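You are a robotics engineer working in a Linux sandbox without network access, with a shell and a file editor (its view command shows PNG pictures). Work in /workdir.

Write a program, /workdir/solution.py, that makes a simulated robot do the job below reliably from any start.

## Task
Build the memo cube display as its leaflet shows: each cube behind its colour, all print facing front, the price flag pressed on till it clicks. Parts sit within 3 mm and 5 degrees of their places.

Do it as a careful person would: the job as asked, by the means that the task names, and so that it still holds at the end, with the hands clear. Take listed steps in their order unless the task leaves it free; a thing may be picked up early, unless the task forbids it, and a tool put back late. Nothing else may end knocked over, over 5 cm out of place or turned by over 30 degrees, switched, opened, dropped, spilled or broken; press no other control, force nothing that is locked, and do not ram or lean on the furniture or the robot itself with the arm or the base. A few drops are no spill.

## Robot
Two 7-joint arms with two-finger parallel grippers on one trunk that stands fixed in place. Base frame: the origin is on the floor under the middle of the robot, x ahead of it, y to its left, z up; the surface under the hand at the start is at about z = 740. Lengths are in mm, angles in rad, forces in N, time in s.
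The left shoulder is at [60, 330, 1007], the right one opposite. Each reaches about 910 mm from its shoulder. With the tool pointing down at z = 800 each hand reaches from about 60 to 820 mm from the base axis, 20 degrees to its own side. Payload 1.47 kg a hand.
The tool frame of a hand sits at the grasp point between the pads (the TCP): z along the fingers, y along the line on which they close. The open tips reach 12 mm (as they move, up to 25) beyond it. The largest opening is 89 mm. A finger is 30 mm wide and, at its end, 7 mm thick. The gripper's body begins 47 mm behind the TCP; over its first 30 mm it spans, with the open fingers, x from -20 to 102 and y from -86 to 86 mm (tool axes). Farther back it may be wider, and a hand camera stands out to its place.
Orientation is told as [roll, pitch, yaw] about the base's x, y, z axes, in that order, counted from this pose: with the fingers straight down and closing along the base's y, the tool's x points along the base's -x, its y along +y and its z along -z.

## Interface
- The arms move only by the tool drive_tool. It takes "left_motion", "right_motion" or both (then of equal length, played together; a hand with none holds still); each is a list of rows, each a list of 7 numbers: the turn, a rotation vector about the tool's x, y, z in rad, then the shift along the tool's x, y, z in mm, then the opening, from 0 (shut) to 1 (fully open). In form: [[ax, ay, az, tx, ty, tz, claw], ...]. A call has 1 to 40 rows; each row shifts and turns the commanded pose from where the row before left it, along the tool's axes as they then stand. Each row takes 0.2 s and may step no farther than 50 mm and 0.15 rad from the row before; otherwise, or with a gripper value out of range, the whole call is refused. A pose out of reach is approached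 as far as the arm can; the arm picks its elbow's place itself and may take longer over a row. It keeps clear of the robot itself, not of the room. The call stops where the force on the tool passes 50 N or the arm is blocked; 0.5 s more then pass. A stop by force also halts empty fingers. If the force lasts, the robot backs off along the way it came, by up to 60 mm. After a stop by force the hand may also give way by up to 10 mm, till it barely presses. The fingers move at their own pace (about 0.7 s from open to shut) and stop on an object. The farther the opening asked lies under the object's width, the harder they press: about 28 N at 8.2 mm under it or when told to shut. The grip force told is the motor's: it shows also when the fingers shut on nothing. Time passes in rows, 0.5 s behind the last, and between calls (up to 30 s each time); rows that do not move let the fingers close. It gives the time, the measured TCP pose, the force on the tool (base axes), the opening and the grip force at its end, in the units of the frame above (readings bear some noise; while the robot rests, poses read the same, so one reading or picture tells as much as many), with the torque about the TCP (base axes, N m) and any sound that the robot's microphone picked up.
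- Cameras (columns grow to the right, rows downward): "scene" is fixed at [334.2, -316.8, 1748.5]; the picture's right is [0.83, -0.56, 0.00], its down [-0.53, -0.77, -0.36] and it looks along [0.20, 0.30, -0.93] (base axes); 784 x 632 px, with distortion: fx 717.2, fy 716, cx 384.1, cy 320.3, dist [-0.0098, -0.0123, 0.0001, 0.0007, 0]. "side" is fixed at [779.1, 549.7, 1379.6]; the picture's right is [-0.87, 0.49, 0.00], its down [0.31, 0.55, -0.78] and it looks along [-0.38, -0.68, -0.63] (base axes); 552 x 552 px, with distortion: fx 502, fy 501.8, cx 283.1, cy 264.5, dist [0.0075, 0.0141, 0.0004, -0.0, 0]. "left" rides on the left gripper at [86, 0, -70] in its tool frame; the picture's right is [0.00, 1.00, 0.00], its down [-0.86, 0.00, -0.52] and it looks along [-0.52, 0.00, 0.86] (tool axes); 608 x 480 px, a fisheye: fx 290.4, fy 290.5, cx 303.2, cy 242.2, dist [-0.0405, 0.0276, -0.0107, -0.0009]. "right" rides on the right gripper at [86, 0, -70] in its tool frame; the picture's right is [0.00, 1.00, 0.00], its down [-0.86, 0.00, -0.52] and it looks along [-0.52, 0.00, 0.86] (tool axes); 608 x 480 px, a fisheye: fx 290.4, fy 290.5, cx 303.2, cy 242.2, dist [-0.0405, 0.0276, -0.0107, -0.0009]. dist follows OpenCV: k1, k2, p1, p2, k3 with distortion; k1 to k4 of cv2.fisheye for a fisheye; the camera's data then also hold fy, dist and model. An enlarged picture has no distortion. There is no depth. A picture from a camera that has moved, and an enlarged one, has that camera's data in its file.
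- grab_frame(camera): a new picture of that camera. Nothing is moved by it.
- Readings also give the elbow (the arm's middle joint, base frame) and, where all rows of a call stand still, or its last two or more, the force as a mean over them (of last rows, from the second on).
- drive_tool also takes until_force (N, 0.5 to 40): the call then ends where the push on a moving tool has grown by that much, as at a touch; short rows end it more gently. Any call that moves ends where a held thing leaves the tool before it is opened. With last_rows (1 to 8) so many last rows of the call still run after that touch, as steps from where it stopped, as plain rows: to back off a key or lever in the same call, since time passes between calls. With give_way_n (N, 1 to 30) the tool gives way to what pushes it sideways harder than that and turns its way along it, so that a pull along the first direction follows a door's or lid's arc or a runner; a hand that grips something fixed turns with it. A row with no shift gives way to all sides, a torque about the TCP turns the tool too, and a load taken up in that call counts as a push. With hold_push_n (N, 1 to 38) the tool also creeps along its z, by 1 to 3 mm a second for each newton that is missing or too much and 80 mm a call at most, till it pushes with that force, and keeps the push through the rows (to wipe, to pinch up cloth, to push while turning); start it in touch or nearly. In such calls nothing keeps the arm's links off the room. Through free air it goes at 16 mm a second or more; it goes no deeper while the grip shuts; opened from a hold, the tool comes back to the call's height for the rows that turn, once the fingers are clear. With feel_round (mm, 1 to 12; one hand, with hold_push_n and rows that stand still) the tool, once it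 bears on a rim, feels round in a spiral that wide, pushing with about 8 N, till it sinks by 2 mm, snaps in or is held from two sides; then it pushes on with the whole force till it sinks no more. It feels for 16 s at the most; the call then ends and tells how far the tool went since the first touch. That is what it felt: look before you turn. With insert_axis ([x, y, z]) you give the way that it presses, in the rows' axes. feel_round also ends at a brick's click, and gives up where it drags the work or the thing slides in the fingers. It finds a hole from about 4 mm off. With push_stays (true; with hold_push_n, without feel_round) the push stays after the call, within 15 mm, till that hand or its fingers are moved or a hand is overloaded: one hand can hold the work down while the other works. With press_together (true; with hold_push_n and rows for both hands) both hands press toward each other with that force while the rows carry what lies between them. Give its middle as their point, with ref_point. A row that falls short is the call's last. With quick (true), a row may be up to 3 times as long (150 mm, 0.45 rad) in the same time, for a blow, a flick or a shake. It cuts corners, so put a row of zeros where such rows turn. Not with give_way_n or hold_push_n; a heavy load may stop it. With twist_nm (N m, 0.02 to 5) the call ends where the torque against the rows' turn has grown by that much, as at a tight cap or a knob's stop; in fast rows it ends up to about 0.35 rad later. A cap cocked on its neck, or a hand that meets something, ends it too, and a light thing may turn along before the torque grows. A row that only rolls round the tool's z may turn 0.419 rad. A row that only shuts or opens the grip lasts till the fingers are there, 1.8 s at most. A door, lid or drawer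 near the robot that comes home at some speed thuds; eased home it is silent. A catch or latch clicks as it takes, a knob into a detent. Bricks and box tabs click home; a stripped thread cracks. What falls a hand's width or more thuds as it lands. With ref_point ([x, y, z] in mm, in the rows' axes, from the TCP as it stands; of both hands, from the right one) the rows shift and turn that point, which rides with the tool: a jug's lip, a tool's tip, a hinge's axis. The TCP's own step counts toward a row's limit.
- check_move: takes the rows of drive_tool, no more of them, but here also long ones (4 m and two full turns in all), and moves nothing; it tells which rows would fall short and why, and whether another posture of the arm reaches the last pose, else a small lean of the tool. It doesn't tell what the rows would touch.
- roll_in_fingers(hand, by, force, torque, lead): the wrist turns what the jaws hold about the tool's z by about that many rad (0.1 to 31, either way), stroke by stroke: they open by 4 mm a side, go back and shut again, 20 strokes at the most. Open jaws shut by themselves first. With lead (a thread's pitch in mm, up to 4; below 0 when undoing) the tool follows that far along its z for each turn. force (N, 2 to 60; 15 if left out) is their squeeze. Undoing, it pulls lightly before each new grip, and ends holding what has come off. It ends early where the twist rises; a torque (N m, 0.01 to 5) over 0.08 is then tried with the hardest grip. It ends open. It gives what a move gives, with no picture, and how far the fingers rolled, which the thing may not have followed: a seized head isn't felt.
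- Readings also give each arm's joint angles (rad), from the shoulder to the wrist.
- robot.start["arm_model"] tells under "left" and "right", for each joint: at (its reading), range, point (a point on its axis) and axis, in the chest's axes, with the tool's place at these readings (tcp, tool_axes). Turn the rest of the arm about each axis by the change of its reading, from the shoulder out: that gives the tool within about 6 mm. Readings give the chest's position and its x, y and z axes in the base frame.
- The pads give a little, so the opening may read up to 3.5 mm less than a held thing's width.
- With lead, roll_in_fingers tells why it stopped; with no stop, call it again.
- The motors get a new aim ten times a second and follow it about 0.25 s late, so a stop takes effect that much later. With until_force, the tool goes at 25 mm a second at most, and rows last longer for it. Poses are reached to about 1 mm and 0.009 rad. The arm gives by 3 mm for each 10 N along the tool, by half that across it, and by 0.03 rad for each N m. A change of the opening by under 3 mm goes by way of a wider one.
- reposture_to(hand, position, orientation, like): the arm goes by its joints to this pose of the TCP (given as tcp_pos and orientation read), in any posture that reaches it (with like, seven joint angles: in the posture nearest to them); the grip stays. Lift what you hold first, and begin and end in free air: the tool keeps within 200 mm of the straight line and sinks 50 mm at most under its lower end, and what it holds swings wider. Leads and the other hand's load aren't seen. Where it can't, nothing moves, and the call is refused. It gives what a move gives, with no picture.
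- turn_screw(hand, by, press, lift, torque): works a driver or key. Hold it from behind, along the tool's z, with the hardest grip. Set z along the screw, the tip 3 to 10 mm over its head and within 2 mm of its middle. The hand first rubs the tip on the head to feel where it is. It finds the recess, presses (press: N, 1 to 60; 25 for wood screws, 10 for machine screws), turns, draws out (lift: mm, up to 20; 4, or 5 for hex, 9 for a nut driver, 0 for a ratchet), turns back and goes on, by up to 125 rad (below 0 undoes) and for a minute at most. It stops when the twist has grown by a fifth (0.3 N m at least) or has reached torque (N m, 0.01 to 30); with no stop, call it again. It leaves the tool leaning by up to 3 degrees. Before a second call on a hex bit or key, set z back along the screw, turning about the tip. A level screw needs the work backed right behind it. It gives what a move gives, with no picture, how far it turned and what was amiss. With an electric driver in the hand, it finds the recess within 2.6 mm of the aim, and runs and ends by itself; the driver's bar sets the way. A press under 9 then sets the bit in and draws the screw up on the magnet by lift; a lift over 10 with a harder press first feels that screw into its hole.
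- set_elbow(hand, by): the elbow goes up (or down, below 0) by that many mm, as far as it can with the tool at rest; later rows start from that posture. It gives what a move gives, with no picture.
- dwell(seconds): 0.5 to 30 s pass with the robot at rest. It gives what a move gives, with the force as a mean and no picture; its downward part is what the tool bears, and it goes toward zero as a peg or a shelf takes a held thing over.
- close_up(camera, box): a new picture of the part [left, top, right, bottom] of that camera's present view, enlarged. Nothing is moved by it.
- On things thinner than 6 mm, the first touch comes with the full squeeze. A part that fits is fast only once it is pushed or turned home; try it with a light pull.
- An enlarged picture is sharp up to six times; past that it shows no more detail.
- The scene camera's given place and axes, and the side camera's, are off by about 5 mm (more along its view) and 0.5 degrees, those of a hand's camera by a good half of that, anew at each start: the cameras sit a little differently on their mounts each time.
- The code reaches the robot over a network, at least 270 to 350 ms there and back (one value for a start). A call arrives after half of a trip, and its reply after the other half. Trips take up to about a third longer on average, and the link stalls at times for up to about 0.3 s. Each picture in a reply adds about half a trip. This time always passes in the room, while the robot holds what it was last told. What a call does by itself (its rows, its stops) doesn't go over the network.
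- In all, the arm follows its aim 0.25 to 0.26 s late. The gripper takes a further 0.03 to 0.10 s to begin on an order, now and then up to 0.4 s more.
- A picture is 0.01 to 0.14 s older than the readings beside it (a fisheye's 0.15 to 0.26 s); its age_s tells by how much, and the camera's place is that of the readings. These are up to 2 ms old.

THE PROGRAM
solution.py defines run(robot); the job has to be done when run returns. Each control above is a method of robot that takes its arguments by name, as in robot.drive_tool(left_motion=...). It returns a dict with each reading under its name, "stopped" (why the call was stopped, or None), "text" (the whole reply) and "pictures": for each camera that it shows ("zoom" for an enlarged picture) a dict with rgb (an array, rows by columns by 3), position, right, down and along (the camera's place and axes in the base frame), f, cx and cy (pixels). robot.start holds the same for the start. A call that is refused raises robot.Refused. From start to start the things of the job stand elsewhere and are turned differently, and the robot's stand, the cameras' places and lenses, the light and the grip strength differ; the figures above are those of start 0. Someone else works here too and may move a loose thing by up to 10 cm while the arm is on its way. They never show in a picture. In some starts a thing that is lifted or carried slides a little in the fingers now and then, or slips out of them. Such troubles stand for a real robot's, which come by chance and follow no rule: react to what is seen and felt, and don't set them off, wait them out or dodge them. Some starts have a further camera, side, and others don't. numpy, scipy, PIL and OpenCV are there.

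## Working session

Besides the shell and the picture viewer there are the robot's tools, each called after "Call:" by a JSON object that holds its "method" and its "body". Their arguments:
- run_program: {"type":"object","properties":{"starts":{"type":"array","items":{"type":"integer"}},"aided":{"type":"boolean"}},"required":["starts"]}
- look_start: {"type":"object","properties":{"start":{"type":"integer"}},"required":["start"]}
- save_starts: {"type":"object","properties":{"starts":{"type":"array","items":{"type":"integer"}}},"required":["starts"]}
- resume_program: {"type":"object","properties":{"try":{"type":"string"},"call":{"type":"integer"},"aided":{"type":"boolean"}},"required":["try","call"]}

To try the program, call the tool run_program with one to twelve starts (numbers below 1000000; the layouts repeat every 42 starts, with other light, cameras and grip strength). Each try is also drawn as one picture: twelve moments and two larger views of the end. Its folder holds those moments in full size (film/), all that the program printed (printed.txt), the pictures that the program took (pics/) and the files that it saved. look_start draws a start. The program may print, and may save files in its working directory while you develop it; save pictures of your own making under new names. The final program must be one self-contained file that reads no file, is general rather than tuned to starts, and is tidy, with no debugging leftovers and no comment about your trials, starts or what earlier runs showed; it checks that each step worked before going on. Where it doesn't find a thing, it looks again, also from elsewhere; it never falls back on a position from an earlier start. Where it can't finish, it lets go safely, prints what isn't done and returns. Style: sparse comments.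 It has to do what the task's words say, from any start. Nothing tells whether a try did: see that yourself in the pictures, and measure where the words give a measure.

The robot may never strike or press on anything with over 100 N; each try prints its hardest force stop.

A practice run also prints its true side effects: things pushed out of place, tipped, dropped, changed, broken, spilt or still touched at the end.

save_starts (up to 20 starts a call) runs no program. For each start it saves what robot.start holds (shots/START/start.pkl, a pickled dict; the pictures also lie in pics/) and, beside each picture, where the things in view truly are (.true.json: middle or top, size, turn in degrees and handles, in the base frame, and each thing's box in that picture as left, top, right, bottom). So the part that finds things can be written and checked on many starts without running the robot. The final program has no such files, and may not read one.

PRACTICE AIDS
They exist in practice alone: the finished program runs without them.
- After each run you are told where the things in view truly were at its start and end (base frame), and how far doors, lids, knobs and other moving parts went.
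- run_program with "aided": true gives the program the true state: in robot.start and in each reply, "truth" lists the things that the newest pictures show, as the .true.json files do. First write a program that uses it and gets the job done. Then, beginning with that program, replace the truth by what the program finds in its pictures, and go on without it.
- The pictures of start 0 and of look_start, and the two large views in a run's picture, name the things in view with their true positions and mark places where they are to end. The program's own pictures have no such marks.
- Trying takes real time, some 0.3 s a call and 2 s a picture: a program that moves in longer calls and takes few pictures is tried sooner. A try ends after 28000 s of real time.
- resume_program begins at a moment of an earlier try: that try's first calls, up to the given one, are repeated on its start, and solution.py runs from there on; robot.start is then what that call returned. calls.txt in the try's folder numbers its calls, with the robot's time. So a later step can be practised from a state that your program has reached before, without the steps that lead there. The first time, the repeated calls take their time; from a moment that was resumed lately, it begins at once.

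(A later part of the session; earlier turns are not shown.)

```bash
cd /workdir && cat src/10_geom.py && cat src/30_find.py
```

```text
"""Builds the memo cube display: dividers, fence, cubes, header board, price flag."""
import collections
import contextlib
import functools
import itertools

import cv2
import numpy as np
from numpy.linalg import inv
from scipy.optimize import least_squares
from scipy.spatial import ConvexHull
from scipy.spatial.transform import Rotation

PI = np.pi
UP = np.array([0.0, 0.0, 1.0])


# ---------------------------------------------------------------- poses

def pose(at=(0, 0, 0), turn=(0, 0, 0)):
    T = np.eye(4)
    T[:3, :3] = Rotation.from_rotvec(turn).as_matrix()
    T[:3, 3] = at
    return T


def shift(x=0.0, y=0.0, z=0.0):
    return pose((x, y, z))


def turn(x=0.0, y=0.0, z=0.0):
    return pose(turn=(x, y, z))


def apply(T, points):
    return np.asarray(points, float) @ T[:3, :3].T + T[:3, 3]


def rotvec(T):
    return Rotation.from_matrix(T[:3, :3]).as_rotvec()


def yaw_of(T):
    return np.arctan2(T[1, 0], T[0, 0])


def norm(v):
    return np.linalg.norm(v, axis=-1)


def unit(v):
    return v / np.maximum(norm(v), 1e-9)[..., None]


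def wrap(angle):
    return (angle + PI) % (2 * PI) - PI


def level(T):
    return pose(T[:3, 3], (0, 0, yaw_of(T)))


def about(point, motion):
    return shift(*point) @ motion @ shift(*-np.asarray(point))


def between(A, B, share):
    D = inv(A) @ B
    return A @ pose(D[:3, 3] * share, rotvec(D) * share)


def grid(*axes):
    return np.stack(np.meshgrid(*axes, indexing='ij'), -1).astype(float)


def best_fit(fits):
    """Of these pairs of a pose and its support, the best."""
    return max(fits, key=lambda found: found[1])


def apart(A, B):
    """Distance and angle between two poses."""
    D = inv(A) @ B
    return norm(D[:3, 3]), norm(rotvec(D))


# ---------------------------------------------------------------- shapes

def box(x0, x1, y0, y1, z0, z1):
    return np.array(list(itertools.product((x0, x1), (y0, y1), (z0, z1))), float)


def slab(outline, half=1.5):
    """A plate in the x-z plane; a third number gives a corner's own half thickness."""
    return np.array([(p[0], side * (p[2] if len(p) > 2 else half), p[1])
                     for p in outline for side in (-1, 1)], float)


class Shape:
    """A union of convex pieces, with sample points on its edges and faces; the real edges may be off by `play`."""

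    def __init__(self, name, pieces, colours=(), step=2.0, play=0.4):
        self.name, self.pieces, self.colours, self.play = name, pieces, colours, play
        self.thickness = np.ptp(pieces[-1][:, 1])
        self.corners = np.vstack(pieces)
        self.low, self.high = self.corners.min(0), self.corners.max(0)
        self.middle, self.radius = (self.low + self.high) / 2, norm(self.high - self.low) / 2
        hulls = [ConvexHull(p) for p in pieces]
        planes = [np.unique(h.equations.round(6), axis=0) for h in hulls]
        self.planes = np.vstack(planes)
        self.first = np.cumsum([0] + [len(p) for p in planes[:-1]])
        edges = np.vstack([self._edge_samples(h, step) for h in hulls])
        edges = edges[(self.depths(edges[:, :3]) < 0.1).sum(1) == 1]
        self.points, self.tangents, self.normal_a, self.normal_b = np.split(edges, 4, axis=1)
        self.sharp = (self.normal_a * self.normal_b).sum(1) < 0.6
        faces = np.vstack([self._face_samples(h, 2.5 * step) for h in hulls])
        faces = faces[self.depths(faces[:, :3] + 0.2 * faces[:, 3:]).min(1) > 0]
        self.skin, self.skin_normals = faces[:, :3], faces[:, 3:]

    @staticmethod
    def _edge_samples(hull, step):
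        rows = []
        for i, corners in enumerate(hull.simplices):
            for k, j in enumerate(hull.neighbors[i]):
                a, b = hull.equations[i, :3], hull.equations[j, :3]
                if j > i and a @ b < 0.999:
                    p, q = hull.points[np.delete(corners, k)]
                    n = max(1, round(norm(q - p) / step))
                    rows += [[*(p + (q - p) * (m + 0.5) / n), *unit(q - p), *a, *b] for m in range(n)]
        return np.array(rows)

    @staticmethod
    def _face_samples(hull, step):
        rows, rng = [], np.random.default_rng(0)
        for corners, plane in zip(hull.points[hull.simplices], hull.equations):
            area = norm(np.cross(corners[1] - corners[0], corners[2] - corners[0])) / 2
            for weights in rng.dirichlet((1, 1, 1), int(area / step ** 2 + rng.random())):
                rows.append([*(weights @ corners), *plane[:3]])
        return np.array(rows).reshape(-1, 6)

    def depths(self, points):
        """How far each point lies outside each piece (negative inside)."""
        return np.maximum.reduceat(points @ self.planes[:, :3].T + self.planes[:, 3], self.first, axis=1)

    def hides(self, points, eye, grow=-0.05):
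        """Which points this shape hides from the eye; both in the shape's frame."""
        normals = self.planes[:, :3].astype(np.float32)
        start = points.astype(np.float32) @ normals.T + np.float32(self.planes[:, 3] - grow)
        change = np.float32(normals @ eye + self.planes[:, 3] - grow) - start
        at = -start / np.where(np.abs(change) < 1e-6, 1e-6, change)
        enter = np.maximum.reduceat(np.where(change < -1e-6, at, 0), self.first, axis=1)
        leave = np.minimum.reduceat(np.where(change < -1e-6, 1, at), self.first, axis=1)
        return (np.maximum(enter, 0) < np.minimum(leave, 1)).any(1)


# Each part's frame: origin under its middle, x to the right and y to the back as seen from its front.
TABLE = 740.0
PITCH, FLOOR, RIM, SLOT_FLOOR = 55.55, 11.0, 35.0, 8.0
FENCE_Y, BACK_Y, HEADER_Y, SLOT_Y = -37.5, 16.6, 42.45, (-46.8, 24.0)
TAB_X, HEADER_TOP = 65.0, 115.0


def make_base():
    end, wall, front, back, foot = 118.5, 109.85, -52.0, 52.5, 3.0
    pieces = [box(-end, end, front, back, foot, SLOT_FLOOR), box(-wall, wall, front, SLOT_Y[0], SLOT_FLOOR, FLOOR),
              box(-wall, wall, SLOT_Y[1], HEADER_Y - 2, SLOT_FLOOR, RIM),
              box(-wall, wall, HEADER_Y + 2, back, SLOT_FLOOR, RIM)]
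    sides = [-wall, -PITCH - 2, -PITCH + 2, -2, 2, PITCH - 2, PITCH + 2, wall]
    for x0, x1 in zip(sides[::2], sides[1::2]):
        pieces += [box(x0, x1, SLOT_Y[0], BACK_Y, SLOT_FLOOR, FLOOR), box(x0, x1, BACK_Y, SLOT_Y[1], SLOT_FLOOR, RIM)]
    for side in (-1, 1):
        pieces += [box(side * wall, side * end, front, FENCE_Y - 2, SLOT_FLOOR, RIM),
                   box(side * wall, side * end, FENCE_Y + 2, back, SLOT_FLOOR, RIM),
                   box(side * 114.2, side * end, FENCE_Y - 2, FENCE_Y + 2, SLOT_FLOOR, RIM),
                   box(side * 100.5, side * wall, HEADER_Y - 2, HEADER_Y + 2, SLOT_FLOOR, RIM)]
    return Shape('base', pieces, ('white', 'grey'), 3.0)


def make_divider():
    """Its x runs from the back end to the notched front end."""
    return Shape('divider', [
        slab([(-33.7, 0, 0.6), (33.7, 0, 0.6), (35, 2), (35, 15), (-35, 15), (-35, 2)]),
        slab([(-35, 15), (24.5, 15), (24.5, 29), (22.5, 33), (-35, 33)]),
        slab([(28.5, 15), (35, 15), (35, 33), (30.5, 33), (28.5, 29)])], ('dark', 'grey'), 1.5)


def make_fence():
    sides = [-113.5, -PITCH - 2, -PITCH + 2, -2, 2, PITCH - 2, PITCH + 2, 113.5]
    pieces = [box(-113.5, 113.5, -1.5, 1.5, 12, 24)]
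    for x0, x1 in zip(sides[::2], sides[1::2]):
        pieces.append(slab([(x0 + 1.6, 0), (x1 - 1.6, 0), (x1, 3), (x1, 12), (x0, 12), (x0, 3)]))
    return Shape('fence', pieces, ('dark', 'grey'))


def make_header():
    tab = slab([(-10, 0), (10, 0), (10, 7), (8.2, 10, 0.6), (-8.2, 10, 0.6), (-10, 7)]) + (TAB_X, 0, HEADER_TOP)
    board = slab([(-98.5, 0, 0.6), (98.5, 0, 0.6), (100, 2), (100, HEADER_TOP), (-100, HEADER_TOP), (-100, 2)])
    return Shape('header', [board, tab], ('teal',), 2.5)


def make_flag():
    angles = np.linspace(-1.16, PI + 1.16, 24)
    return Shape('flag', [box(-16, 16, -9, 9, 0, 18),
                          slab([(24 * np.cos(a), 40 + 24 * np.sin(a)) for a in angles], 1.2)], ('orange',), 1.5)


BASE, DIVIDER, FENCE, HEADER, FLAG = make_base(), make_divider(), make_fence(), make_header(), make_flag()
COLOURS = ('yellow', 'blue', 'green', 'pink')
CUBES = {c: Shape(c + ' cube', [box(-25.3, 25.3, -25.3, 25.3, 0.2, 49.8)], (c,)) for c in COLOURS}
# The piece of its holder that hides a plate's foot, in the plate's frame.
HOLDERS = {shape: Shape('holder', [box(-half, half, side * 2, side * 19, -6, top) for side in (-1, 1)], step=6.0)
           for shape, half, top in ((DIVIDER, 27.5, 10), (FENCE, 85, 12), (HEADER, 85, 12))}
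BAYS = (-83.45, -27.8, 27.8, 83.45)
SIGN = Shape('sign', HEADER.pieces + [piece + (TAB_X, 0, HEADER_TOP) for piece in FLAG.pieces])

# Where a part shows which way it faces: the notch, the patches, the lettering.
MARKS = {DIVIDER: grid(np.arange(21, 32, 0.4), [-1.6, 1.6], range(22, 27)),
         FENCE: grid(range(-108, 109, 2), [-1.6], [15, 17, 19]),
         HEADER: grid(range(-70, 71, 2), [-1.6], range(82, 104, 3)),
         FLAG: grid(np.arange(-15, 15, 0.7), [-1.6], range(34, 47))}
MARKS = {shape: points.reshape(-1, 3) for shape, points in MARKS.items()}


def fingertip(width):
    """How far the tips reach beyond the TCP at this opening."""
    return np.sqrt(55.0 ** 2 - (width / 2 - 8.5) ** 2) - 29.6


@functools.lru_cache(None)
def hand_shape(width):
    """The gripper in its tool frame; the pads come first, the hand camera last."""
    tip, gap = fingertip(width), width / 2
    swing = gap * 0.8
    knuckle = [(gap + 1, tip - 42), (gap + 14, tip - 36), (gap + 23, tip - 51), (53 + swing, tip - 57 - swing / 3),
               (53 + swing, tip - 66 - swing / 3), (45, -85), (8, -60)]
    pads, links = [], []
    for side in (-1, 1):
        pads.append(box(-16, 16, side * gap, side * (gap + 6), tip - 42, tip))
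        links += [box(-8.5, 8.5, side * (gap + 6), side * (gap + 13), tip - 44, tip - 8),
                  np.array([(x, side * y, z) for x in (-12, 12) for y, z in knuckle])]
    body = [np.vstack([box(-20, 22, -53, 53, -47, -47), box(-22, 37, -53, 53, -125, -125)]),
            box(-46, -20, -20, 20, -118, -78), box(-45, 45, -45, 45, -290, -125),
            np.vstack([box(72, 102, -15, 15, -90, -58), box(25, 35, -6, 6, -118, -106)])]
    return Shape('hand', pads + links + body, step=2.5)


@functools.lru_cache(None)
def fingers_shape(width):
    """The gripper as its own camera sees it."""
    return Shape('fingers', hand_shape(width).pieces[:7], step=20.0)


# ---------------------------------------------------------------- finding things

CELL, INK, NEUTRAL = 2.0, 0.18, 0.35
WORKPLACE = np.array([(250, -580), (830, 470)])


def silhouette(shape, T, eye):
    """The outline that a posed shape covers on the table, as seen from the eye."""
    corners = apply(T, shape.corners)
    if corners[:, 2].min() > TABLE + 4:
        corners[:, 2] = corners[:, 2].clip(TABLE + 18)
    sight = corners - eye
    flat = eye[:2] + sight[:, :2] * ((TABLE - eye[2]) / np.minimum(sight[:, 2], -40))[:, None]
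    return cv2.convexHull(flat.astype(np.float32))[:, 0]


def locate(view, shape, rest, others=(), near=None, radius=130.0):
    """Where the view may show this shape, lying as `rest` up to a turn about the vertical: (score, pose), best first."""
    size = 2 * shape.radius
    low, high = WORKPLACE if near is None else (near[:2] - radius, near[:2] + radius)
    origin = np.floor(low - 1.5 * size)
    table = grid(*[np.arange(a, b + 1.5 * size, CELL) for a, b in zip(origin, high)], [TABLE])[:, :, 0]
    coarse = table[::3, ::3]
    seen = view.sees(coarse.reshape(-1, 3), others, 3.0).reshape(coarse.shape[:2]).astype(np.float32)
    seen = cv2.erode(cv2.resize(seen, table.shape[1::-1]), np.ones((3, 3)))
    wood = view.shows(['wood'], table)
    beyond = cv2.blur((1 - wood) * view.inside(view.project(table)), (85, 85)) > 0.8
    beyond = cv2.dilate(beyond.astype(np.uint8), np.ones((61, 61))) * (cv2.blur(wood, (25, 25)) < 0.7)
    own = view.shows(shape.colours, table) * seen * (1 - beyond)
    inner = cv2.dilate(0.6 * own + (0.4 - 1.4 * wood) * seen * (1 - beyond), np.ones((2, 2)))
    maps = np.dstack([inner, wood * seen - own + 0.4 * (1 - seen)]).astype(np.float32)
    rest = shift(*-apply(rest, shape.middle) * (1, 1, 0)) @ rest
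    gain = 1 - (apply(rest, shape.middle)[2] - TABLE) / (view.eye[2] - TABLE)

    def match(at, yaw, slack):
        T = shift(*at) @ turn(z=yaw) @ rest
        outline = (silhouette(shape, T, view.eye) - origin) / CELL
        first, last = np.floor(outline.min(0)).astype(int) - 5, np.ceil(outline.max(0)).astype(int) + 6
        if (first < slack).any() or (last + slack > maps.shape[:2]).any():
            return -1.0, at, yaw
        mask = np.zeros(last - first, np.uint8)
        cv2.fillConvexPoly(mask, np.rint((outline - first)[:, ::-1] * 16).astype(np.int32), 1, cv2.LINE_8, 4)
        away = cv2.distanceTransform(1 - mask, cv2.DIST_L2, 3)
        ring = (away > 1.2) & (away < 4)
        template = np.dstack([mask / mask.sum(), ring / ring.sum()]).astype(np.float32) / 2
        window = maps[first[0] - slack:last[0] + slack, first[1] - slack:last[1] + slack]
        _, score, _, (column, row) = cv2.minMaxLoc(cv2.matchTemplate(window, template, cv2.TM_CCORR))
        return score, at + (np.array([row, column]) - slack) * CELL * gain, yaw

    by_wood = cv2.blur(wood * seen, (int(size * 0.6) // 2 + 8,) * 2) > 0.15
    spots = view.eye[:2] + (table[(own > 0.5) & by_wood][:, :2] - view.eye[:2]) * gain
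    spots = spots[((spots > low) & (spots < high)).all(1)]
    step = 30 + size / 8
    cells, counts = np.unique(np.rint(spots / step), axis=0, return_counts=True)
    turns = np.linspace(0, PI, int(size / 5), endpoint=False)
    rough = [max((match(cell * step, yaw, int(step / CELL * 0.8)) for yaw in turns), key=lambda m: m[0])
             for cell in cells[counts >= 3]]
    found = []
    for score, at, yaw in sorted(rough, key=lambda m: -m[0])[:12]:
        for span in (turns[1], turns[1] / 3):
            score, at, yaw = max((match(at, yaw + d, 4) for d in np.linspace(-span, span, 7)), key=lambda m: m[0])
        found.append((score, shift(*at) @ turn(z=yaw) @ rest))
    found.sort(key=lambda f: -f[0])
    return [(score, T) for i, (score, T) in enumerate(found)
            if all(norm(T[:2, 3] - U[:2, 3]) > 22 for _, U in found[:i])]


def table_under(view):
    """The spot of the table behind every third pixel."""
    return view.on_level(grid(range(0, view.height, 3), range(0, view.width, 3))[..., ::-1], TABLE)


def unexplained(view, colours, known):
    """The pixels of these colours in the workplace: 1, or less where a known part of that colour stands."""
    spots, mask = table_under(view), 0
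    flat, size = spots.reshape(-1, 3), spots.shape[:2]
    floor = (spots[..., 0] < WORKPLACE[0, 0]) & (view.mask(['grey', 'dark'])[::3, ::3] > 0)
    near = ((spots[..., :2] > WORKPLACE[0] - (100, 0)) & (spots[..., :2] < WORKPLACE[1] + 40)).all(-1) & ~floor
    foreign = np.uint8((view.tints[::3, ::3] != 0) & view.sees(flat, known).reshape(size) & ~floor)
    _, blobs = cv2.connectedComponents(cv2.morphologyEx(foreign, cv2.MORPH_OPEN, np.ones((4, 4))))
    outside = np.bincount(blobs.ravel(), ~near.ravel()) > 0.35 * np.bincount(blobs.ravel())
    near &= cv2.dilate(np.uint8(outside[blobs] & (blobs > 0)), np.ones((7, 7))) == 0
    near &= view.sees(flat).reshape(size)
    for group in colours:
        alike = [(shape, T) for shape, T in known if group[0] in shape.colours and shape is not BASE]
        free = np.float32(near * np.where(view.sees(flat, alike, 2.0).reshape(size), 1, NEUTRAL))
        mask = mask + view.mask(group) * cv2.resize(free, (view.width, view.height))
    return mask


def outline_fits(views, masks, shape, spot):
    """Poses near the spot, turned any way, in which the shape's outline holds the mask of each view: (score, pose)."""
    rng, centre, some = np.random.default_rng(0), shape.skin.mean(0), slice(None, None, len(shape.points) // 70)
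    points, a, b = shape.points[some] - centre, shape.normal_a[some], shape.normal_b[some]

    def rate(at, turns, blur):
        R, scores = turns.as_matrix(), []
        for view, mask in zip(views, masks):
            images = [cv2.GaussianBlur(np.float32(m), (0, 0), 0.7 * blur * view.scale(spot)) for m in (mask, mask > 0.9)]
            sight = np.einsum('nji,nj->ni', R, view.eye - at)[:, None] - points
            rim = (sight * a).sum(-1) * (sight * b).sum(-1) < 0
            inner, outer = (sample(image, view.project(at[:, None] + (points + d * (a + b)) @ R.transpose(0, 2, 1)))
                            for image, d in zip(images, (-blur, blur)))
            scores.append(((1.3 * inner - outer) * rim).sum(1) / np.maximum(rim.sum(1), 1))
        sunk = TABLE - 2 - at[:, 2] - (R[:, 2] @ points.T).min(1)
        return np.mean(scores, axis=0) - sunk.clip(0) / 30

    cells = grid(*[np.arange(-190, 191, 5)] * 2, np.arange(2, 100, 5)).reshape(-1, 3) + (*spot[:2], TABLE)
    weights = np.exp(-(norm(cells - spot) / 130) ** 2)
    for view, mask in zip(views, masks):
        weights *= np.where(view.sees(cells), 0.02 + sample(cv2.blur(mask, (7, 7)), view.project(cells)), 0.15)
    at = cells[rng.choice(len(cells), 12000, p=weights / weights.sum())]
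    turns = Rotation.random(len(at), 0).as_matrix()
    flat = Rotation.from_euler('xz', np.column_stack([rng.integers(0, 4, 6000) * PI / 2, rng.uniform(-PI, PI, 6000)]))
    turns = Rotation.from_matrix(np.vstack([turns[:6000], flat.as_matrix()]))
    for kept, stride in zip(np.geomspace(400, 40, 16).astype(int), np.geomspace(8, 1, 16)):
        blur = max(2.0, 0.7 * stride)
        best = np.argsort(-rate(at, turns, blur))[:kept].repeat(14)
        moved = np.arange(len(best))[:, None] % 14 > 0
        at = at[best] + moved * rng.normal(0, 0.7 * stride, (len(best), 3))
        turns = turns[best] * Rotation.from_rotvec(moved * rng.normal(0, stride, (len(best), 3)) / np.sqrt(
            (points ** 2).sum(1).mean() - (points ** 2).mean(0)) * 0.7)
        best = rate(at, turns, blur).reshape(-1, 14).argmax(1) + 14 * np.arange(len(best) // 14)
        at, turns = at[best], turns[best]
    return [(score, pose(at[i], turns[i].as_rotvec()) @ shift(*-centre)) for i, score in enumerate(rate(at, turns, 2.0))]


def tumbled(views, shape, spot, known):
    """How a fallen part may lie, best first. Grey is a dark plate's sheen, but also the shade in the base."""
    found = []
    for own in [shape.colours] + [('dark', 'slate')] * ('dark' in shape.colours):
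        masks = [unexplained(view, [own, *zip(COLOURS * (shape is FENCE))], known) for view in views]
        found += outline_fits(views, masks, shape, spot)
    found.sort(key=lambda f: -f[0])
    return [(score, T) for i, (score, T) in enumerate(found)
            if all(shape.depths(apply(inv(U) @ T, shape.corners)).min(1).mean() > 5 for _, U in found[:i])]


def colours_at(views, shape, T, points, others):
    """The log colours, against the wood, of these points of a posed shape, from the view that shows most of them."""
    world = apply(T, points)
    square = [abs(unit(apply(inv(T), view.eye) - shape.middle)[1]) for view in views]
    seen = [view.sees(world, [(shape, T), *others]) & (cos > 0.22) for cos, view in zip(square, views)]
    best = np.argmax([some.sum() * cos ** 2 for some, cos in zip(seen, square)])
    view = views[best]
    return np.log(sample(view.smooth(1), view.project(world))[seen[best]] + 4) - view.camera.wood


def label_ink(views, cube, T, others):
    """How much ink lies where the label's bold line belongs, for each quarter turn of the cube; nothing if unseen."""
    world = apply(T, grid(np.linspace(-22, 22, 111), np.linspace(-22, 22, 111), [50.1])[:, :, 0])
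    ink, weight = 0, 1e-6
    for view in views:
        light = np.log(sample(view.smooth(0.5), view.project(world)).max(-1) + 4)
        seen = view.sees(world.reshape(-1, 3), [(cube, T), *others]).reshape(light.shape)
        seen = seen * max(0, unit(view.eye - world[55, 55]) @ T[:3, 2] - 0.2)
        ink, weight = ink + cv2.morphologyEx(light, cv2.MORPH_BLACKHAT, np.ones((9, 9))) * seen, weight + seen
    return np.array([np.rot90(ink / weight, -quarters)[15:96, 58:73].mean() for quarters in range(4)])


def label_side(cube, T, views, others):
    """The cube's pose with z through its label or, if none shows, through the side that shows least."""
    faces = [T @ about(cube.middle, turn(*PI / 2 * np.array(axis)))
             for axis in ((0, 0, 0), (1, 0, 0), (2, 0, 0), (3, 0, 0), (0, 1, 0), (0, 3, 0))]
    inks = [label_ink(views, cube, U, others).max() for U in faces]
    dbg('label', np.round(inks, 2), np.round([U[2, 2] for U in faces], 2))
    if max(inks) > INK:
        return faces[np.argmax(inks)]
    return faces[np.argmin([ink + (abs(U[2, 2]) > 0.7) for ink, U in zip(inks, faces)])]


def facing(shape, T, views, others, trust=0.0):
    """The pose turned so that the print (or the notch) lies where the shape has it; `trust` speaks for T as it is."""
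    if shape in CUBES.values():
        scores = label_ink(views, shape, T, others)
    else:
        seen = [colours_at(views, shape, U, MARKS[shape], others) for U in (T, T @ turn(z=PI))]
        scores = [marks.std(0).max() if len(marks) > len(MARKS[shape]) / 5 else 0.2 for marks in seen]
    dbg('facing', shape.name, np.round(scores, 2))
    scores[0] += trust
    return T @ turn(z=2 * PI * np.argmax(scores) / len(scores))


def patch_colours(T, views, others):
    """The colours on the fence, from left to right; None if they aren't plain to see."""
    misses = []
    for x in BAYS:
        seen = colours_at(views, FENCE, T, grid(np.arange(x - 14, x + 14), [-1.6], [15, 16.5, 18]).reshape(-1, 3), others)
        if len(seen) < 10:
            return None
        red, green, blue = np.median(seen, axis=0)
        misses.append([np.hypot(red - green - TINTS[c][0][0], blue - green - TINTS[c][0][1]) for c in COLOURS])
    order = min(itertools.permutations(range(4)), key=lambda p: np.choose(p, np.transpose(misses)).sum())
    dbg('patches', order, np.round(np.array(misses, float), 2).tolist())
    return [COLOURS[i] for i in order] if np.choose(order, np.transpose(misses)).mean() < 0.3 else None


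class FreeSpace:
    """What the pictures prove of the room between the known things."""

    def __init__(self, views, known):
        self.maps = []
        for view in views:
            spots = table_under(view)
            flat = spots.reshape(-1, 3)
            explained = (view.sees(flat) & ~view.sees(flat, known, 4.0)).reshape(spots.shape[:2]).astype(np.uint8)
            free = cv2.resize(explained, (view.width, view.height), interpolation=cv2.INTER_NEAREST) | (view.tints == 0)
            self.maps.append((view, cv2.distanceTransform(free, cv2.DIST_L2, 3)))

    def room(self, points):
        """The least distance that each point can have from anything unknown."""
        return np.max([sample(away, view.project(points)) * view.inside(view.project(points))
                       * norm(points - view.eye) / view.focal[0] for view, away in self.maps], axis=0)
```

```bash
cd /workdir && cat src/40_rig.py src/50_ways.py; cat dev/build.sh dev/dbg.py; cat dev/drop2.py dev/drop3a.py dev/drop3b.py
```

```text
# ---------------------------------------------------------------- the robot

DOWN = np.diag([-1.0, 1.0, -1.0, 1.0])
OPEN, HIGH, CAMERA_AT = 89.0, 945.0, (86.2, 0.0, -70.0)


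class Trouble(Exception):
    """A step did not work."""


class Hopeless(Trouble):
    """Another try would not help."""


class Unseated(Exception):
    """A part that was in place is so no longer."""


class Astray(Trouble):
    """A part has ended up somewhere near a spot."""

    def __init__(self, text, spot):
        super().__init__(text)
        self.spot = spot


def tool_at(at, yaw=0.0, lean=0.0):
    """The tool pointing down, its camera looking toward `yaw` and raised by `lean`."""
    return shift(*at) @ turn(z=yaw) @ turn(y=-lean) @ DOWN


def heading(tool):
    return np.arctan2(-tool[0, 1], tool[1, 1])


def raised(T, by):
    return shift(z=by) @ T


def at_least(T, height):
    return raised(T, max(0.0, height - T[2, 3]))


class Rig:
    """The robot's readings, cameras and arms."""

    def __init__(self, robot):
        self.robot, self.readings, self.snaps = robot, dict(robot.start), 0
        self.cameras = {name: Camera(name, picture) for name, picture in robot.start['pictures'].items()}
        self.arms = {side: Arm(self, side) for side in ('left', 'right')}

    def call(self, name, **arguments):
        try:
            reply = getattr(self.robot, name)(**arguments)
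        except self.robot.Refused as refusal:
            raise Trouble(f'{name} was refused: {refusal}')
        self.readings.update(reply)
        self.snaps += any(line.startswith('heard') and 'snap' in line for line in reply['text'].splitlines())
        dbg('  sound', sound(self)) if sound(self) else None
        return reply

    def view(self, picture, camera):
        view = View(picture, self.cameras[camera])
        if camera in self.arms:
            view.stated[:3, 3] += self.arms[camera].camera_bias
        for arm in self.arms.values():
            own = arm.side == camera
            shape = (fingers_shape if own else hand_shape)(round(arm.width))
            view.blockers.append((shape, arm.pose, 1.0 if own else 3.0))
        return view

    def preview(self, camera, tool=None):
        """A view with no picture: what the camera has in sight, a hand's from that pose of its tool."""
        view = View(self.cameras[camera].lens, self.cameras[camera])
        if camera in self.arms:
            arm = self.arms[camera]
            tool = arm.pose if tool is None else tool
            view.stated, view.blockers = tool @ arm.camera, [(fingers_shape(round(arm.opening)), tool, 4.0)]
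        return view

    def look(self, camera):
        return self.view(self.call('grab_frame', camera=camera)['pictures'][camera], camera)

    def zoom(self, camera, points, margin=12.0):
        """An enlarged picture that holds these points, as far as the camera shows them."""
        blank = self.preview(camera)
        size, reach = np.array([blank.width, blank.height]), 0.78 * blank.focal[0] if camera in self.arms else np.inf
        pixels = np.clip(np.clip(blank.project(points), size / 2 - reach, size / 2 + reach), 0, size)
        half = np.ptp(pixels, axis=0) / 2 + margin * blank.scale(np.mean(points, axis=0))
        half = np.minimum(np.maximum(half, max(half.max() * 0.6, size[0] / 12)), size / 2)
        middle = np.clip((pixels.min(0) + pixels.max(0)) / 2, half, size - half)
        part = [int(v) for v in (*(middle - half), *(middle + half))]
        return self.view(self.call('close_up', camera=camera, box=part)['pictures']['zoom'], camera)


class Arm:
    """One arm; the biases make its readings, its camera's and those of the other arm agree."""

    def __init__(self, rig, side):
        self.rig, self.side, self.bias, self.camera_bias = rig, side, np.zeros(3), np.zeros(3)
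        self.sign = 1 if side == 'left' else -1
        self.shoulder = np.array(rig.readings['chest position']) + rig.readings['arm_model'][side]['point'][0]
        self.camera = inv(self.pose) @ View(rig.cameras[side].lens, None).stated
        self.camera[:3, 3] = CAMERA_AT
        self.aim, self.opening, self.load, self.held, self.span = self.pose, OPEN, None, None, 0.0
        self.home = tool_at((300, self.sign * 520, 1080), self.sign * 1.2)

    def reading(self, name):
        return np.array(self.rig.readings[f'{self.side}_{name}'], float)

    @property
    def pose(self):
        T = shift(*self.reading('tcp_pos') + self.bias)
        T[:3, :3] = Rotation.from_euler('xyz', self.reading('orientation')).as_matrix()
        return T @ DOWN

    @property
    def width(self):
        return float(np.clip(self.reading('width'), 0, OPEN))

    @property
    def carried(self):
        return self.pose @ self.held

    def rebias(self, by):
        self.bias, self.camera_bias, self.aim = self.bias + by, self.camera_bias + by, shift(*by) @ self.aim

    def wrist(self, tool):
        return apply(tool, (0, 0, -247)) - self.shoulder

    def spare_reach(self, tool):
        wrist = self.wrist(tool)
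        return 645 - np.hypot(norm(wrist[:2]) - 76 * max(-tool[2, 2], 0), wrist[2])

    def within_reach(self, tool):
        """The pose, drawn toward the shoulder as far as it has to be."""
        while self.spare_reach(tool) < 12:
            tool = shift(*unit(self.wrist(tool)[:2]) * -4) @ tool
        return tool

    def last_joint(self, tool):
        """Where the last joint would stand with the tool there, and the tool's turn on the way."""
        now = self.reading('joint angles')[6]
        forearm = self.wrist(self.aim) + self.shoulder - self.reading('elbow')
        bearings = [np.arctan2(v[1], v[0]) for v in (forearm, self.wrist(tool))]
        swing = wrap(bearings[1] - bearings[0])
        joint = wrap(now + self.sign * (heading(tool) - heading(self.aim) - swing) + 0.1) - 0.1
        return joint, self.sign * (joint - now) + swing

    def strain(self, tool):
        return 12 * max(0, abs(self.last_joint(tool)[0]) - 2.75) + max(0, 25 - self.spare_reach(tool)) / 5

    def drive(self, poses, **options):
        """One call through these poses, a row each; tells why it was stopped, if it was."""
        rows, start, last = [], self.aim, self.aim
        for T in poses:
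            step, last = inv(last) @ T, T
            rows.append([float(v) for v in (*rotvec(step), *step[:3, 3], np.clip(self.opening / OPEN, 0, 1))])
        stopped = self.rig.call('drive_tool', **{f'{self.side}_motion': rows}, **options)['stopped']
        if stopped and 'until_force' in options:
            way = (last - self.aim)[:3, 3]
            last = between(self.aim, last, way @ (self.pose - self.aim)[:3, 3] / (way @ way))
        elif stopped or 'hold_push_n' in options:
            last = self.pose
        distance, angle = apart(last, self.pose)
        self.aim = self.pose if distance > 5 + 0.8 * norm(self.reading('ft_force')) or angle > 0.05 else last
        self.check_hold(start)
        return stopped

    def check_hold(self, start):
        if self.load and self.width < self.span - 2 - self.span / 15:
            name, self.load, back = self.load.name, None, (start - self.pose)[:3, 3]
            dbg('LOST', name, self.pose[:3, 3].round(), self.width, tail(self.rig))
            raise Astray(f'the {name} slipped out of the fingers', self.pose[:3, 3] + unit(back) * min(norm(back), 60))

    @staticmethod
    def path(start, goal, step, spin=None):
        """Even steps from start to goal; spin is the turn about the vertical on the way."""
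        if spin is None:
            spin = wrap(heading(goal) - heading(start))
        rest = rotvec(inv(turn(z=spin) @ start) @ goal)
        way = goal[:3, 3] - start[:3, 3]
        count = max(1, int(np.ceil(max(norm(way) / step, (abs(spin) + norm(rest)) / 0.14))))
        poses = [turn(z=spin * t) @ start @ turn(*(rest * t)) for t in np.arange(1, count + 1) / count]
        for i, T in enumerate(poses):
            T[:3, 3] = start[:3, 3] + way * (i + 1) / count
        return poses

    def follow(self, poses, **options):
        """Drives through the poses; tells whether the tool got to the last."""
        for i in range(0, len(poses), 40):
            if self.drive(poses[i:i + 40], **options):
                return False
        distance, angle = apart(poses[-1], self.pose)
        return distance < 10 and angle < 0.05

    def line(self, goal, step=30.0, **options):
        return self.follow(self.path(self.aim, goal, step), **options)

    def through(self, stops):
        """Goes through these poses, which may point any way."""
        legs = [self.path(start, goal, 30.0, 0.0) for start, goal in zip([self.aim, *stops], stops)]
        if not self.follow(sum(legs, []) + stops[-1:]):
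            raise Trouble(f'the {self.side} hand could not turn')
        dbg('through', self.side, self.reading('joint angles'), self.reading('elbow'))

    def feel(self, goal, step, leeway=3.0):
        """Goes to the goal so slowly that a touch can stop it; tells whether one did, within the leeway."""
        touched = not self.line(goal, step, until_force=4)
        if touched and apart(goal, self.pose)[0] > leeway:
            raise Trouble(f'the {self.side} hand met something')
        return touched

    def travel(self, goal, height=HIGH):
        """Goes up to that height, over to the goal and down; wide turns are made away from the table's back."""
        for attempt in range(4):
            if self.aim[2, 3] > HIGH - 80:
                self.raise_elbow()
            joint, spin = self.last_joint(goal)
            if attempt == 2 and abs(joint) > 2.6:
                spin -= self.sign * np.sign(joint) * 2 * PI
            stops = [at_least(T, height) for T in (self.aim, self.aim, goal, goal)]
            if abs(spin) > 0.6:
                stops[1:3] = [shift(x=min(0, 540 - T[0, 3])) @ T for T in stops[1:3]]
            poses, last = [], self.aim
            for i, T in enumerate([*map(self.within_reach, stops), goal]):
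                if max(apart(last, T)) > 0.01 or i == 2:
                    poses += self.path(last, T, 45.0, spin if i == 2 else None)
                    last = T
            if self.follow(poses + [goal]):
                dbg('  at', self.side[0], goal[:3, 3].round(), round(joint, 2), self.reading('joint angles'), quiet=True)
                return
            dbg('travel short', self.side, goal[:3, 3].round(), apart(goal, self.pose), round(joint, 2), self.reading('joint angles'), self.rig.readings['stopped'])
            if self.rig.readings['stopped']:
                break
            self.unwind()
        raise Trouble(f'the {self.side} hand did not get to {goal[:3, 3].round()}')

    def park(self):
        if apart(self.pose, self.home)[0] > 20:
            self.travel(self.home, HIGH + 40)
            self.unwind()

    def unwind(self):
        """Swings the shoulder round to its other posture if that is farther from the joints' limits."""
        if np.abs(self.reading('joint angles')[[0, 2]]).sum() > PI + 0.5:
            self.line(self.within_reach(at_least(self.aim, HIGH + 120)))
            joints = self.reading('joint angles')
            joints[:3] = wrap(joints[0] + PI), -joints[1], wrap(joints[2] + PI)
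            with contextlib.suppress(Trouble):
                self.rig.call('reposture_to', hand=self.side, position=self.reading('tcp_pos').tolist(),
                              orientation=self.reading('orientation').tolist(), like=joints.tolist())
                self.aim = self.pose
                dbg('  unwound', self.side, self.reading('joint angles'), quiet=True)

    def raise_elbow(self):
        """Brings the elbow back over the line from the shoulder to the wrist."""
        aside = unit(np.cross(self.wrist(self.aim), UP)) @ (self.reading('elbow') - self.shoulder)
        if abs(aside) > 70:
            with contextlib.suppress(Trouble):
                self.rig.call('set_elbow', hand=self.side, by=300.0)
                self.aim = self.pose
                dbg('  elbow', round(aside), self.reading('joint angles'), quiet=True)

    def settle(self, goal, points):
        """Moves to the goal so that these points (tool frame) stand over their places."""
        self.follow(self.path(self.aim, goal, 15.0) + [goal])
        for gain in (0.8, 0.5, 0.3):
            want, now = apply(goal, points).mean(0), apply(self.pose, points).mean(0)
            twist = rotvec(goal @ inv(self.pose))
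            dbg('  settle', (want - now).round(2), (twist * 1000).round(1), quiet=True)
            if norm(want - now) < 0.8 and norm(twist) < 0.009 or norm(self.reading('ft_force')) > 8:
                break
            self.line(pose(now + gain * (want - now), gain * twist) @ shift(*-now) @ self.aim)

    def grip(self, opening):
        self.opening = opening
        self.drive([self.aim])

    def watching(self, point, yaw, slope, distance):
        """The tool pose whose camera looks at the point, toward `yaw` and down by `slope`."""
        tool = tool_at((0, 0, 0), yaw, np.arctan2(self.camera[2, 2], -self.camera[0, 2]) - slope)
        tool[:3, 3] = point - apply(tool @ self.camera, (0, 0, distance))
        return tool


# ---------------------------------------------------------------- ways to hold and to fit the parts

PARTS = (*CUBES.values(), HEADER, FLAG, FENCE, DIVIDER)
SEATS = {FENCE: shift(0, FENCE_Y, FLOOR), HEADER: shift(0, HEADER_Y, FLOOR),
         FLAG: shift(TAB_X, HEADER_Y, FLOOR + HEADER_TOP)}
STANDING = (10, 10, 1, 0.5, 0.5, 10)
LEANING = (10, 10, 1, 4, 0.5, 10)
SWEEP = list(grid((420, 660), (-400, -170, 60, 290), [TABLE]).reshape(-1, 3))
# Where the watching hand's camera may stand: the slope of its sight, its distance and the tool's lean.
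POSTS = ((0.45, 620, 0.5), (0.45, 620, 0.15), (0.55, 480, 0.45), (0.55, 480, 0.0), (0.65, 400, 0.35), (0.65, 400, 0.0))

# A part goes in through gates, its leading end first. A gate gives how far the part keeps off the wall at that end,
# the heights of both ends over the seat (before it, after it, and under which it is passed), the force that ends
# a try, and two ways to try beside.
Gate = collections.namedtuple('Gate', 'inward before after passed force ways')
ALONG, ACROSS, LEAD, TRAIL = np.array([(1, 0, 0), (0, 1, 1), (0, 1, 0.1), (0, 0, 1)])
GATES = {DIVIDER: [Gate(1.5, (29, 29), (21, 21), (24.5, 24.5), 3, (ACROSS, ALONG)),
                   Gate(0, (21, 21), (5, 5), (7.5, 7.5), 5, (ALONG, ACROSS)),
                   Gate(-0.3, (5, 5), (-4, -4), (2.2, 2.2), 4, (-ALONG, TRAIL))],
         FENCE: [Gate(0, (26, 36), (19, 29), (22, 34), 2, (LEAD, ALONG)),
                 Gate(0, (17, 27), (14, 18), (22, 22), 5, (TRAIL, ALONG))],
         HEADER: [Gate(2, (26, 32), (19, 25), (22, 29), 2.5, (ACROSS, ALONG)),
                  Gate(0, (19, 26), (12, 19), (17, 22), 2.5, (TRAIL, ALONG)),
                  Gate(0, (16, 16), (-6, -6), (2.2, 2.2), 8, (ACROSS, ALONG))],
         FLAG: [Gate(0, (13, 13), (2, 2), (6.5, 6.5), 3, (ACROSS, ALONG))],
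         **{cube: [Gate(0, (32, 32), (26, 26), (28, 28), 4, (ALONG, TRAIL)),
                   Gate(0, (26, 26), (18, 18), (21, 21), 4, (ACROSS, ALONG)),
                   Gate(0, (18, 18), (-7, -7), (2.2, 2.2), 8, (ALONG, ACROSS))] for cube in CUBES.values()}}
WIDE = 2.3  # a part that ends farther than this from its line has gone beside the gate
PECKS = [(0, 0), (0.8, 0), (-0.8, 0), (0, 0.8), (0, -0.8), (1.6, 0), (-1.6, 0), (0.8, 1), (-0.8, -1), (-0.8, 1), (0.8, -1)]


def is_cube(shape):
    return shape in CUBES.values()


def rest_of(shape):
    return shift(z=TABLE + 6 * (shape in HOLDERS))


def stands(shape, T):
    return T[2, 2] > 0.99 and abs(T[2, 3] - rest_of(shape)[2, 3]) < 4


def holder(shape, T):
    return [(HOLDERS[shape], level(T))] if shape in HOLDERS and stands(shape, T) else []


def resting(shape, T, spot):
    """The pose in which a part lies on the table at the spot, with the side up that is uppermost in T."""
    top = max([*T[:3, :3].T, *-T[:3, :3].T], key=lambda axis: axis[2])
    T = turn(*unit(np.cross(top, UP)) * np.arccos(min(top[2], 1))) @ T
    return shift(*(spot - apply(T, shape.middle))[:2], TABLE - apply(T, shape.corners)[:, 2].min()) @ T


# A way to hold a part: the tool's pose in its frame, the width between the pads and the side that the hand comes from.
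Grip = collections.namedtuple('Grip', 'cost hold width side')


def top_grips(shape):
    def grip(cost, x, z, yaw, lean=0.0, y=0.0, width=shape.thickness):
        return Grip(cost, tool_at((x, y, z), yaw, lean) @ shift(z=-fingertip(width)), width, UP)

    if is_cube(shape):
        return [grip(20 * abs(lean) + (z - 28) / 4, 0, z + 12 * abs(lean), yaw, lean)
                for yaw in (0, PI / 2, PI, -PI / 2) for lean in (0, -0.15, 0.15, -0.3, 0.3) for z in (28, 34, 39)]
    if shape is FENCE:
        ends = [grip(5 - 2 * end + 10 * lean + abs(x - 99) / 4, end * x * np.cos(yaw), 13, yaw, -end * lean)
                for yaw in (0, PI) for end in (1, -1) for x in (99, 104, 109) for lean in (0.1, 0.2, 0.3, 0.4, 0.5)]
        return ends + [grip(0, x, 14, yaw) for x in BAYS[1:3] for yaw in (0, PI)]
    depth, aside = {DIVIDER: (14, 12), HEADER: (84, -30), FLAG: (20, 0)}[shape]
    by_rim = [grip(15 + abs(y), 0, 33, yaw, 0, y, 48) for yaw in (PI / 2, -PI / 2) for y in (0, -6, 6, -11, 11)]
    return [grip(20 * abs(lean) + 10 * bool(x), x, depth + 16 * abs(lean), yaw, lean) for x in {0, aside}
            for yaw in (0, PI) for lean in (0, -0.15, 0.15, -0.3, 0.3, -0.45, 0.45)] + by_rim * (shape is FLAG)


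def side_grips(shape):
    """The grips for a part that lies on its side; a plate is taken by its edges."""
    def grip(cost, x, z, width, depth, yaw, roll=0.0):
        hold = tool_at((x, 0, z), yaw, PI / 2) @ turn(z=roll) @ shift(z=depth - fingertip(width))
        return Grip(cost, hold, width, -hold[:3, 2])

    faces, ends = (PI / 2, -PI / 2), (0, PI)
    if is_cube(shape):
        return [grip(-depth / 4, 0, 21, shape.thickness, depth, yaw) for yaw in faces + ends for depth in (0, -10)]
    if shape is FLAG:
        return [grip(0, 0, -1, 32, 6, yaw) for yaw in faces] + [grip(0, 0, -1, 18, 0, yaw) for yaw in ends]
    if shape is HEADER:
        return [grip(0, TAB_X, HEADER_TOP + 17.5, 20, 1.5, yaw) for yaw in faces]
    if shape is FENCE:
        return [grip(abs(x) / 10, x, 12, 24, 1.5, yaw, roll) for x in (*BAYS, -110, 110) for yaw in faces for roll in faces]
    return ([grip(0, 0, 12, 70, 1.5, yaw) for yaw in faces]
            + [grip(5, -24, 16.5, 33, 1.5, yaw, roll) for yaw in faces for roll in faces])


def by_edges(shape, grip):
    return grip.side is not UP and shape in HOLDERS


def slide(T, views, others, span=60):
    """The fence's pose moved along its length, which its edges tell poorly, till it covers its colours."""
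    half = int(FENCE.high[0])
    points = apply(T, grid(range(-half - span, half + span + 1), [0], range(2, 24, 4)).reshape(-1, 3))
    votes = sum((view.shows(FENCE.colours + COLOURS, points) - view.shows(['wood', 'white'], points))
                * view.sees(points, others) for view in views)
    scores = np.convolve(votes.reshape(-1, 6).sum(1), np.ones(2 * half + 1), 'valid')
    steps = np.arange(-span, span + 1)
    return T @ shift(steps[np.argmax(scores - np.abs(steps) / 10)])


def measure(shape, guess, views, others, span=6.0):
    """The pose of a part that stands near the guess, and the share of its edges that were found."""
    fits, spans = [], [(span, span, 0, 0, 0, min(100 * span / shape.radius, 15))]
    if shape in HOLDERS:
        spans += [(max(shape.radius / 4, 14), 2, 0, 8, 0, 0), (0, 4, 0, 5, 0, 4)]
    for yaw in (0, PI) if shape in (DIVIDER, HEADER) else (0,):
        T = pose((*guess[:2, 3], 0), (0, 0, yaw_of(guess) + yaw)) @ rest_of(shape)
        for play in spans:
            T = search(shape, T, views, play, others + holder(shape, T))
        if shape is FENCE:
            T = slide(fit(shape, T, views, LEANING, others + holder(shape, T))[0], views, others)
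        fits.append(fit(shape, T, views, LEANING if shape in HOLDERS else STANDING, others + holder(shape, T)))
    return best_fit(fits)


def measure_held(shape, T, views, others, slack, frame):
    """The pose of a part that may have slid in the fingers, and the share of its edges that were found."""
    fits = [fit(shape, T, views, slack, others, frame)]
    for sunk in (0, 10, 20) if slack[2] > 0.2 else ():
        U = raised(T, -sunk)
        for span in ((12, 0, 12, 0, 14, 0), (3, 0, 3, 0, 3, 0)):
            U = search(shape, U, views[-1:], np.multiply(span, slack > 0.2), others, frame, shape is HEADER)
        U, support = fit(shape, U, views, slack, others, frame)
        fits.append((U, support - 0.06 * bool(sunk)))
    return best_fit(fits)


def overlap(shape, T, others):
    """The share of a posed shape that would lie in the table or in the other things."""
    core = apply(T, shape.skin - 1.2 * shape.skin_normals)
    depths = [core[:, 2] - TABLE + 1.5] + [other.depths(apply(inv(U), core)).min(1) for other, U in others]
    return np.mean(np.min(depths, axis=0) < -0.5)


def measure_fallen(shape, guess, views, others):
    """The pose of a part that lies any way near the guess, and the share of its edges that were found."""
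    centre = shape.skin.mean(0)
    if shape is FLAG:
        flips = [about((0, 0, 9), turn(quarters * PI / 2)) for quarters in range(4)]
    else:
        flips = [about(centre, turn(*PI * axis)) for axis in np.eye(4, 3)]

    def refine(T, reach):
        T, support = fit(shape, T, views, (5, 5, 5, 10, 10, 10), others, T @ shift(*centre), reach)
        return T, support - overlap(shape, T, others)

    def best_way(T):
        T = refine(T, 4.0)[0]
        if shape is FENCE:
            T = slide(T, views, others)
        fits = [refine(T @ flip, 3.0) for flip in flips]
        dbg('flips', [round(support, 2) for _, support in fits])
        return refine(best_fit(fits)[0], 2.0)

    fits = [best_way(guess)]
    if fits[0][1] < 0.7:
        fits += [best_way(T) for _, T in tumbled(views, shape, apply(guess, centre), others)[:3]]
    T, support = best_fit(fits)
    if is_cube(shape):
        T = label_side(shape, T, views, others)
    return T if shape in (DIVIDER, HEADER) else facing(shape, T, views, others), support
#!/bin/bash
# build.sh [extra]: joins the parts for practice; build.sh final: without the practice lines
cd /workdir; cat src/[0-9]*.py dev/dbg.py > dev/sol.py
if [ "$1" == final ]; then cat src/[0-9]*.py | grep -vE '^\s*(for view in (views|wides): )?(dbg|dump)\(' > solution.py; else cat dev/sol.py $@ > solution.py; fi
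python3 -m py_compile solution.py; rm -rf __pycache__


# ---- development only
import pickle, time
_n = [0]
_log = []
def dbg(*a, quiet=False):
    line = ' '.join(str(x) for x in a).replace('np.float64', '').replace('np.float32', '')
    if not _log: np.set_printoptions(precision=2, suppress=True, linewidth=200)
    _log.append(line)
    if LIVE:
        with open('log.txt', 'a') as f: f.write(f'[{_calls[0]}] ' + line + '\n')
    elif not quiet: print(line)
LIVE = False
_calls = [0]
_rig = []
def dump(view, name, shape=None, T=None, known=None, **more):
    if not LIVE: return
    _n[0] += 1
    pickle.dump({'rgb': view.rgb, 'camera': view.camera.name, 'stated': view.stated, 'focal': view.focal, 'centre': view.centre, 'model': view.model,
                 'dist': view.dist, 'mount': view.camera.mount, 'wood': view.camera.wood, 'shape': shape and shape.name, 'T': T, 'known': [(s.name, U) for s, U in known or ()], 'truth': _rig[0].readings.get('truth') if known else None, **more,
                 'blockers': [(s.name, round(2 * abs(s.pieces[0][:, 1]).min()), U, g) for s, U, g in view.blockers]}, open(f'v{_calls[0]:03d}_{_n[0]:03d}_{name}.pkl', 'wb'))
def delta(A, B):
    D = inv(A) @ B
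    return f'{D[:3, 3].round(2)} {np.degrees(rotvec(D)).round(2)}'
_NAMES = {'base': 'display base', 'divider': 'divider', 'fence': 'front fence', 'header': 'header board', 'flag': 'price flag'}
def err(rig, shape, T):
    ts = [t for t in rig.readings.get('truth') or () if t['name'] == _NAMES.get(shape.name, 'memo cube')]
    c = apply(T, shape.middle)
    if not ts: return f'at {c.round().tolist()} {np.degrees(yaw_of(T)):.0f}'
    t = min(ts, key=lambda t: norm(np.array(t['centre']) - c))
    a = np.degrees(wrap(yaw_of(T) - np.radians(t['yaw'] - (90 if shape is DIVIDER else 0))))
    return f"err {(c - t['centre']).round(1).tolist()} {a:.0f} tilt {t['tilt']}"
_call = Rig.call
_spent = {}
def _counted(self, name, **k):
    _calls[0] += 1; _rig[:] = [self]
    t = time.time()
    try:
        return _call(self, name, **k)
    finally:
        n, s = _spent.get(name, (0, 0)); _spent[name] = n + 1, s + time.time() - t
Rig.call = _counted
_run = run
def run(robot):
    global LIVE
    LIVE = True
    try:
        _run(robot)
    finally:
        print('calls', _calls[0], 'cpu', round(time.process_time()), {k: (n, round(t)) for k, (n, t) in _spent.items()})
def tail(rig):
    return ' | '.join(l[:200] for l in rig.readings['text'].split('\n') if not l.startswith(('left', 'right', 'chest', 'time_s', 'truth')))
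def sound(rig):
    return ' | '.join(l[:200] for l in rig.readings['text'].split('\n') if l.startswith('heard'))


# ---- development only: lets parts go over the display, to practise picking them up again
CHANCE = globals().get('CHANCE', {'divider': 0.55, 'fence': 0.5, 'cube': 0.2, 'header': 0.35, 'flag': 0.4})
_done = set()
_carry = Job.carry
def _dropping(self, arm, goal):
    kind, key = arm.load.name.split()[-1], len(self.placed)
    rng = np.random.default_rng()
    if key in _done or norm(goal[:2, 3] - self.base[:2, 3]) > 110:
        return _carry(self, arm, goal)
    _done.add(key)
    if rng.random() > CHANCE[kind]:
        return _carry(self, arm, goal)
    follow = arm.follow
    def short(poses, **k):
        del arm.follow
        n = max(1, len(poses) - int(rng.integers(1, 7)))
        first = max(0, n - 30)
        if first:
            arm.drive(poses[:first])
        rows, last = [], arm.aim
        for i, T in enumerate(poses[first:n + 2], first):
            step, last = inv(last) @ T, T
            rows.append([float(v) for v in (*rotvec(step), *step[:3, 3], (arm.opening if i < n else arm.span + 9) / OPEN)])
        start, name, arm.load = arm.aim, arm.load.name, None
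        arm.rig.call('drive_tool', **{f'{arm.side}_motion': rows})
        arm.aim, back = last, (start - arm.pose)[:3, 3]
        arm.grip(arm.span + 12)
        dbg('DROPPED', name, n, len(poses), arm.pose[:3, 3].round())
        raise Astray(f'the {name} was let go', arm.pose[:3, 3] + unit(back) * min(norm(back), 60))
    arm.follow = short
    return _carry(self, arm, goal)
Job.carry = _dropping


CHANCE = {'divider': 0.45, 'fence': 0.25, 'cube': 0.06, 'header': 0.15, 'flag': 0.0}


# ---- development only: the flag is let go before the header; a part is skipped; a divider is put in reversed
_rng = np.random.default_rng()
_carry2 = Job.carry
_once = set()
def _flag(self, arm, goal):
    if arm.load is FLAG and 'flag' not in _once:
        _once.add('flag')
        _carry2(self, arm, goal @ shift(_rng.uniform(-100, 10), _rng.uniform(-30, -12), -20) @ turn(z=_rng.uniform(-0.15, 0.15)))
        arm.load = None
        arm.grip(arm.span + 12)
        dbg('DROPPED flag', arm.pose[:3, 3].round())
        raise Astray('the flag was let go', arm.pose[:3, 3])
    return _carry2(self, arm, goal)
Job.carry = _flag
_mode = _rng.choice(['skip', 'reverse', 'none'], p=[0.35, 0.35, 0.3])
_when = int(_rng.choice([1, 2, 4, 5]) if _mode == 'skip' else _rng.integers(0, 3))
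_step = Job.step
def _skipping(self, shape, seat):
    if _mode == 'skip' and len(self.placed) == _when and 'skip' not in _once:
        _once.add('skip')
        dbg('SKIPPED', shape.name)
        return self.set_placed([*self.placed, (shape, seat)])
    return _step(self, shape, seat)
Job.step = _skipping
_carry_in, _confirm = Job.carry_in, Job.confirm_facing
def _reversing(self, arm, seat):
    if _mode == 'reverse' and len(self.placed) == _when and 'reverse' not in _once:
        _once.add('reverse')
        dbg('REVERSED')
        arm.held = arm.held @ turn(z=PI)
        self.confirm_facing = lambda *a: None
        try:
            return _carry_in(self, arm, seat)
        finally:
            del self.confirm_facing
    return _carry_in(self, arm, seat)
Job.carry_in = _reversing
```

```bash
cd /workdir && ls; ls tries 2>/dev/null | tail -30; grep -H -A1 "^\[[0-9]*\] drag " tries/03[2-6]*/log.txt 2>/dev/null | cut -c1-200 | head -80
```

```text
dev
out
pics
runs
shots
solution.py
src
src_old1
src_old10
src_old2
src_old3
src_old4
src_old5
src_old6
src_old7
src_old8
src_old9
start0
```

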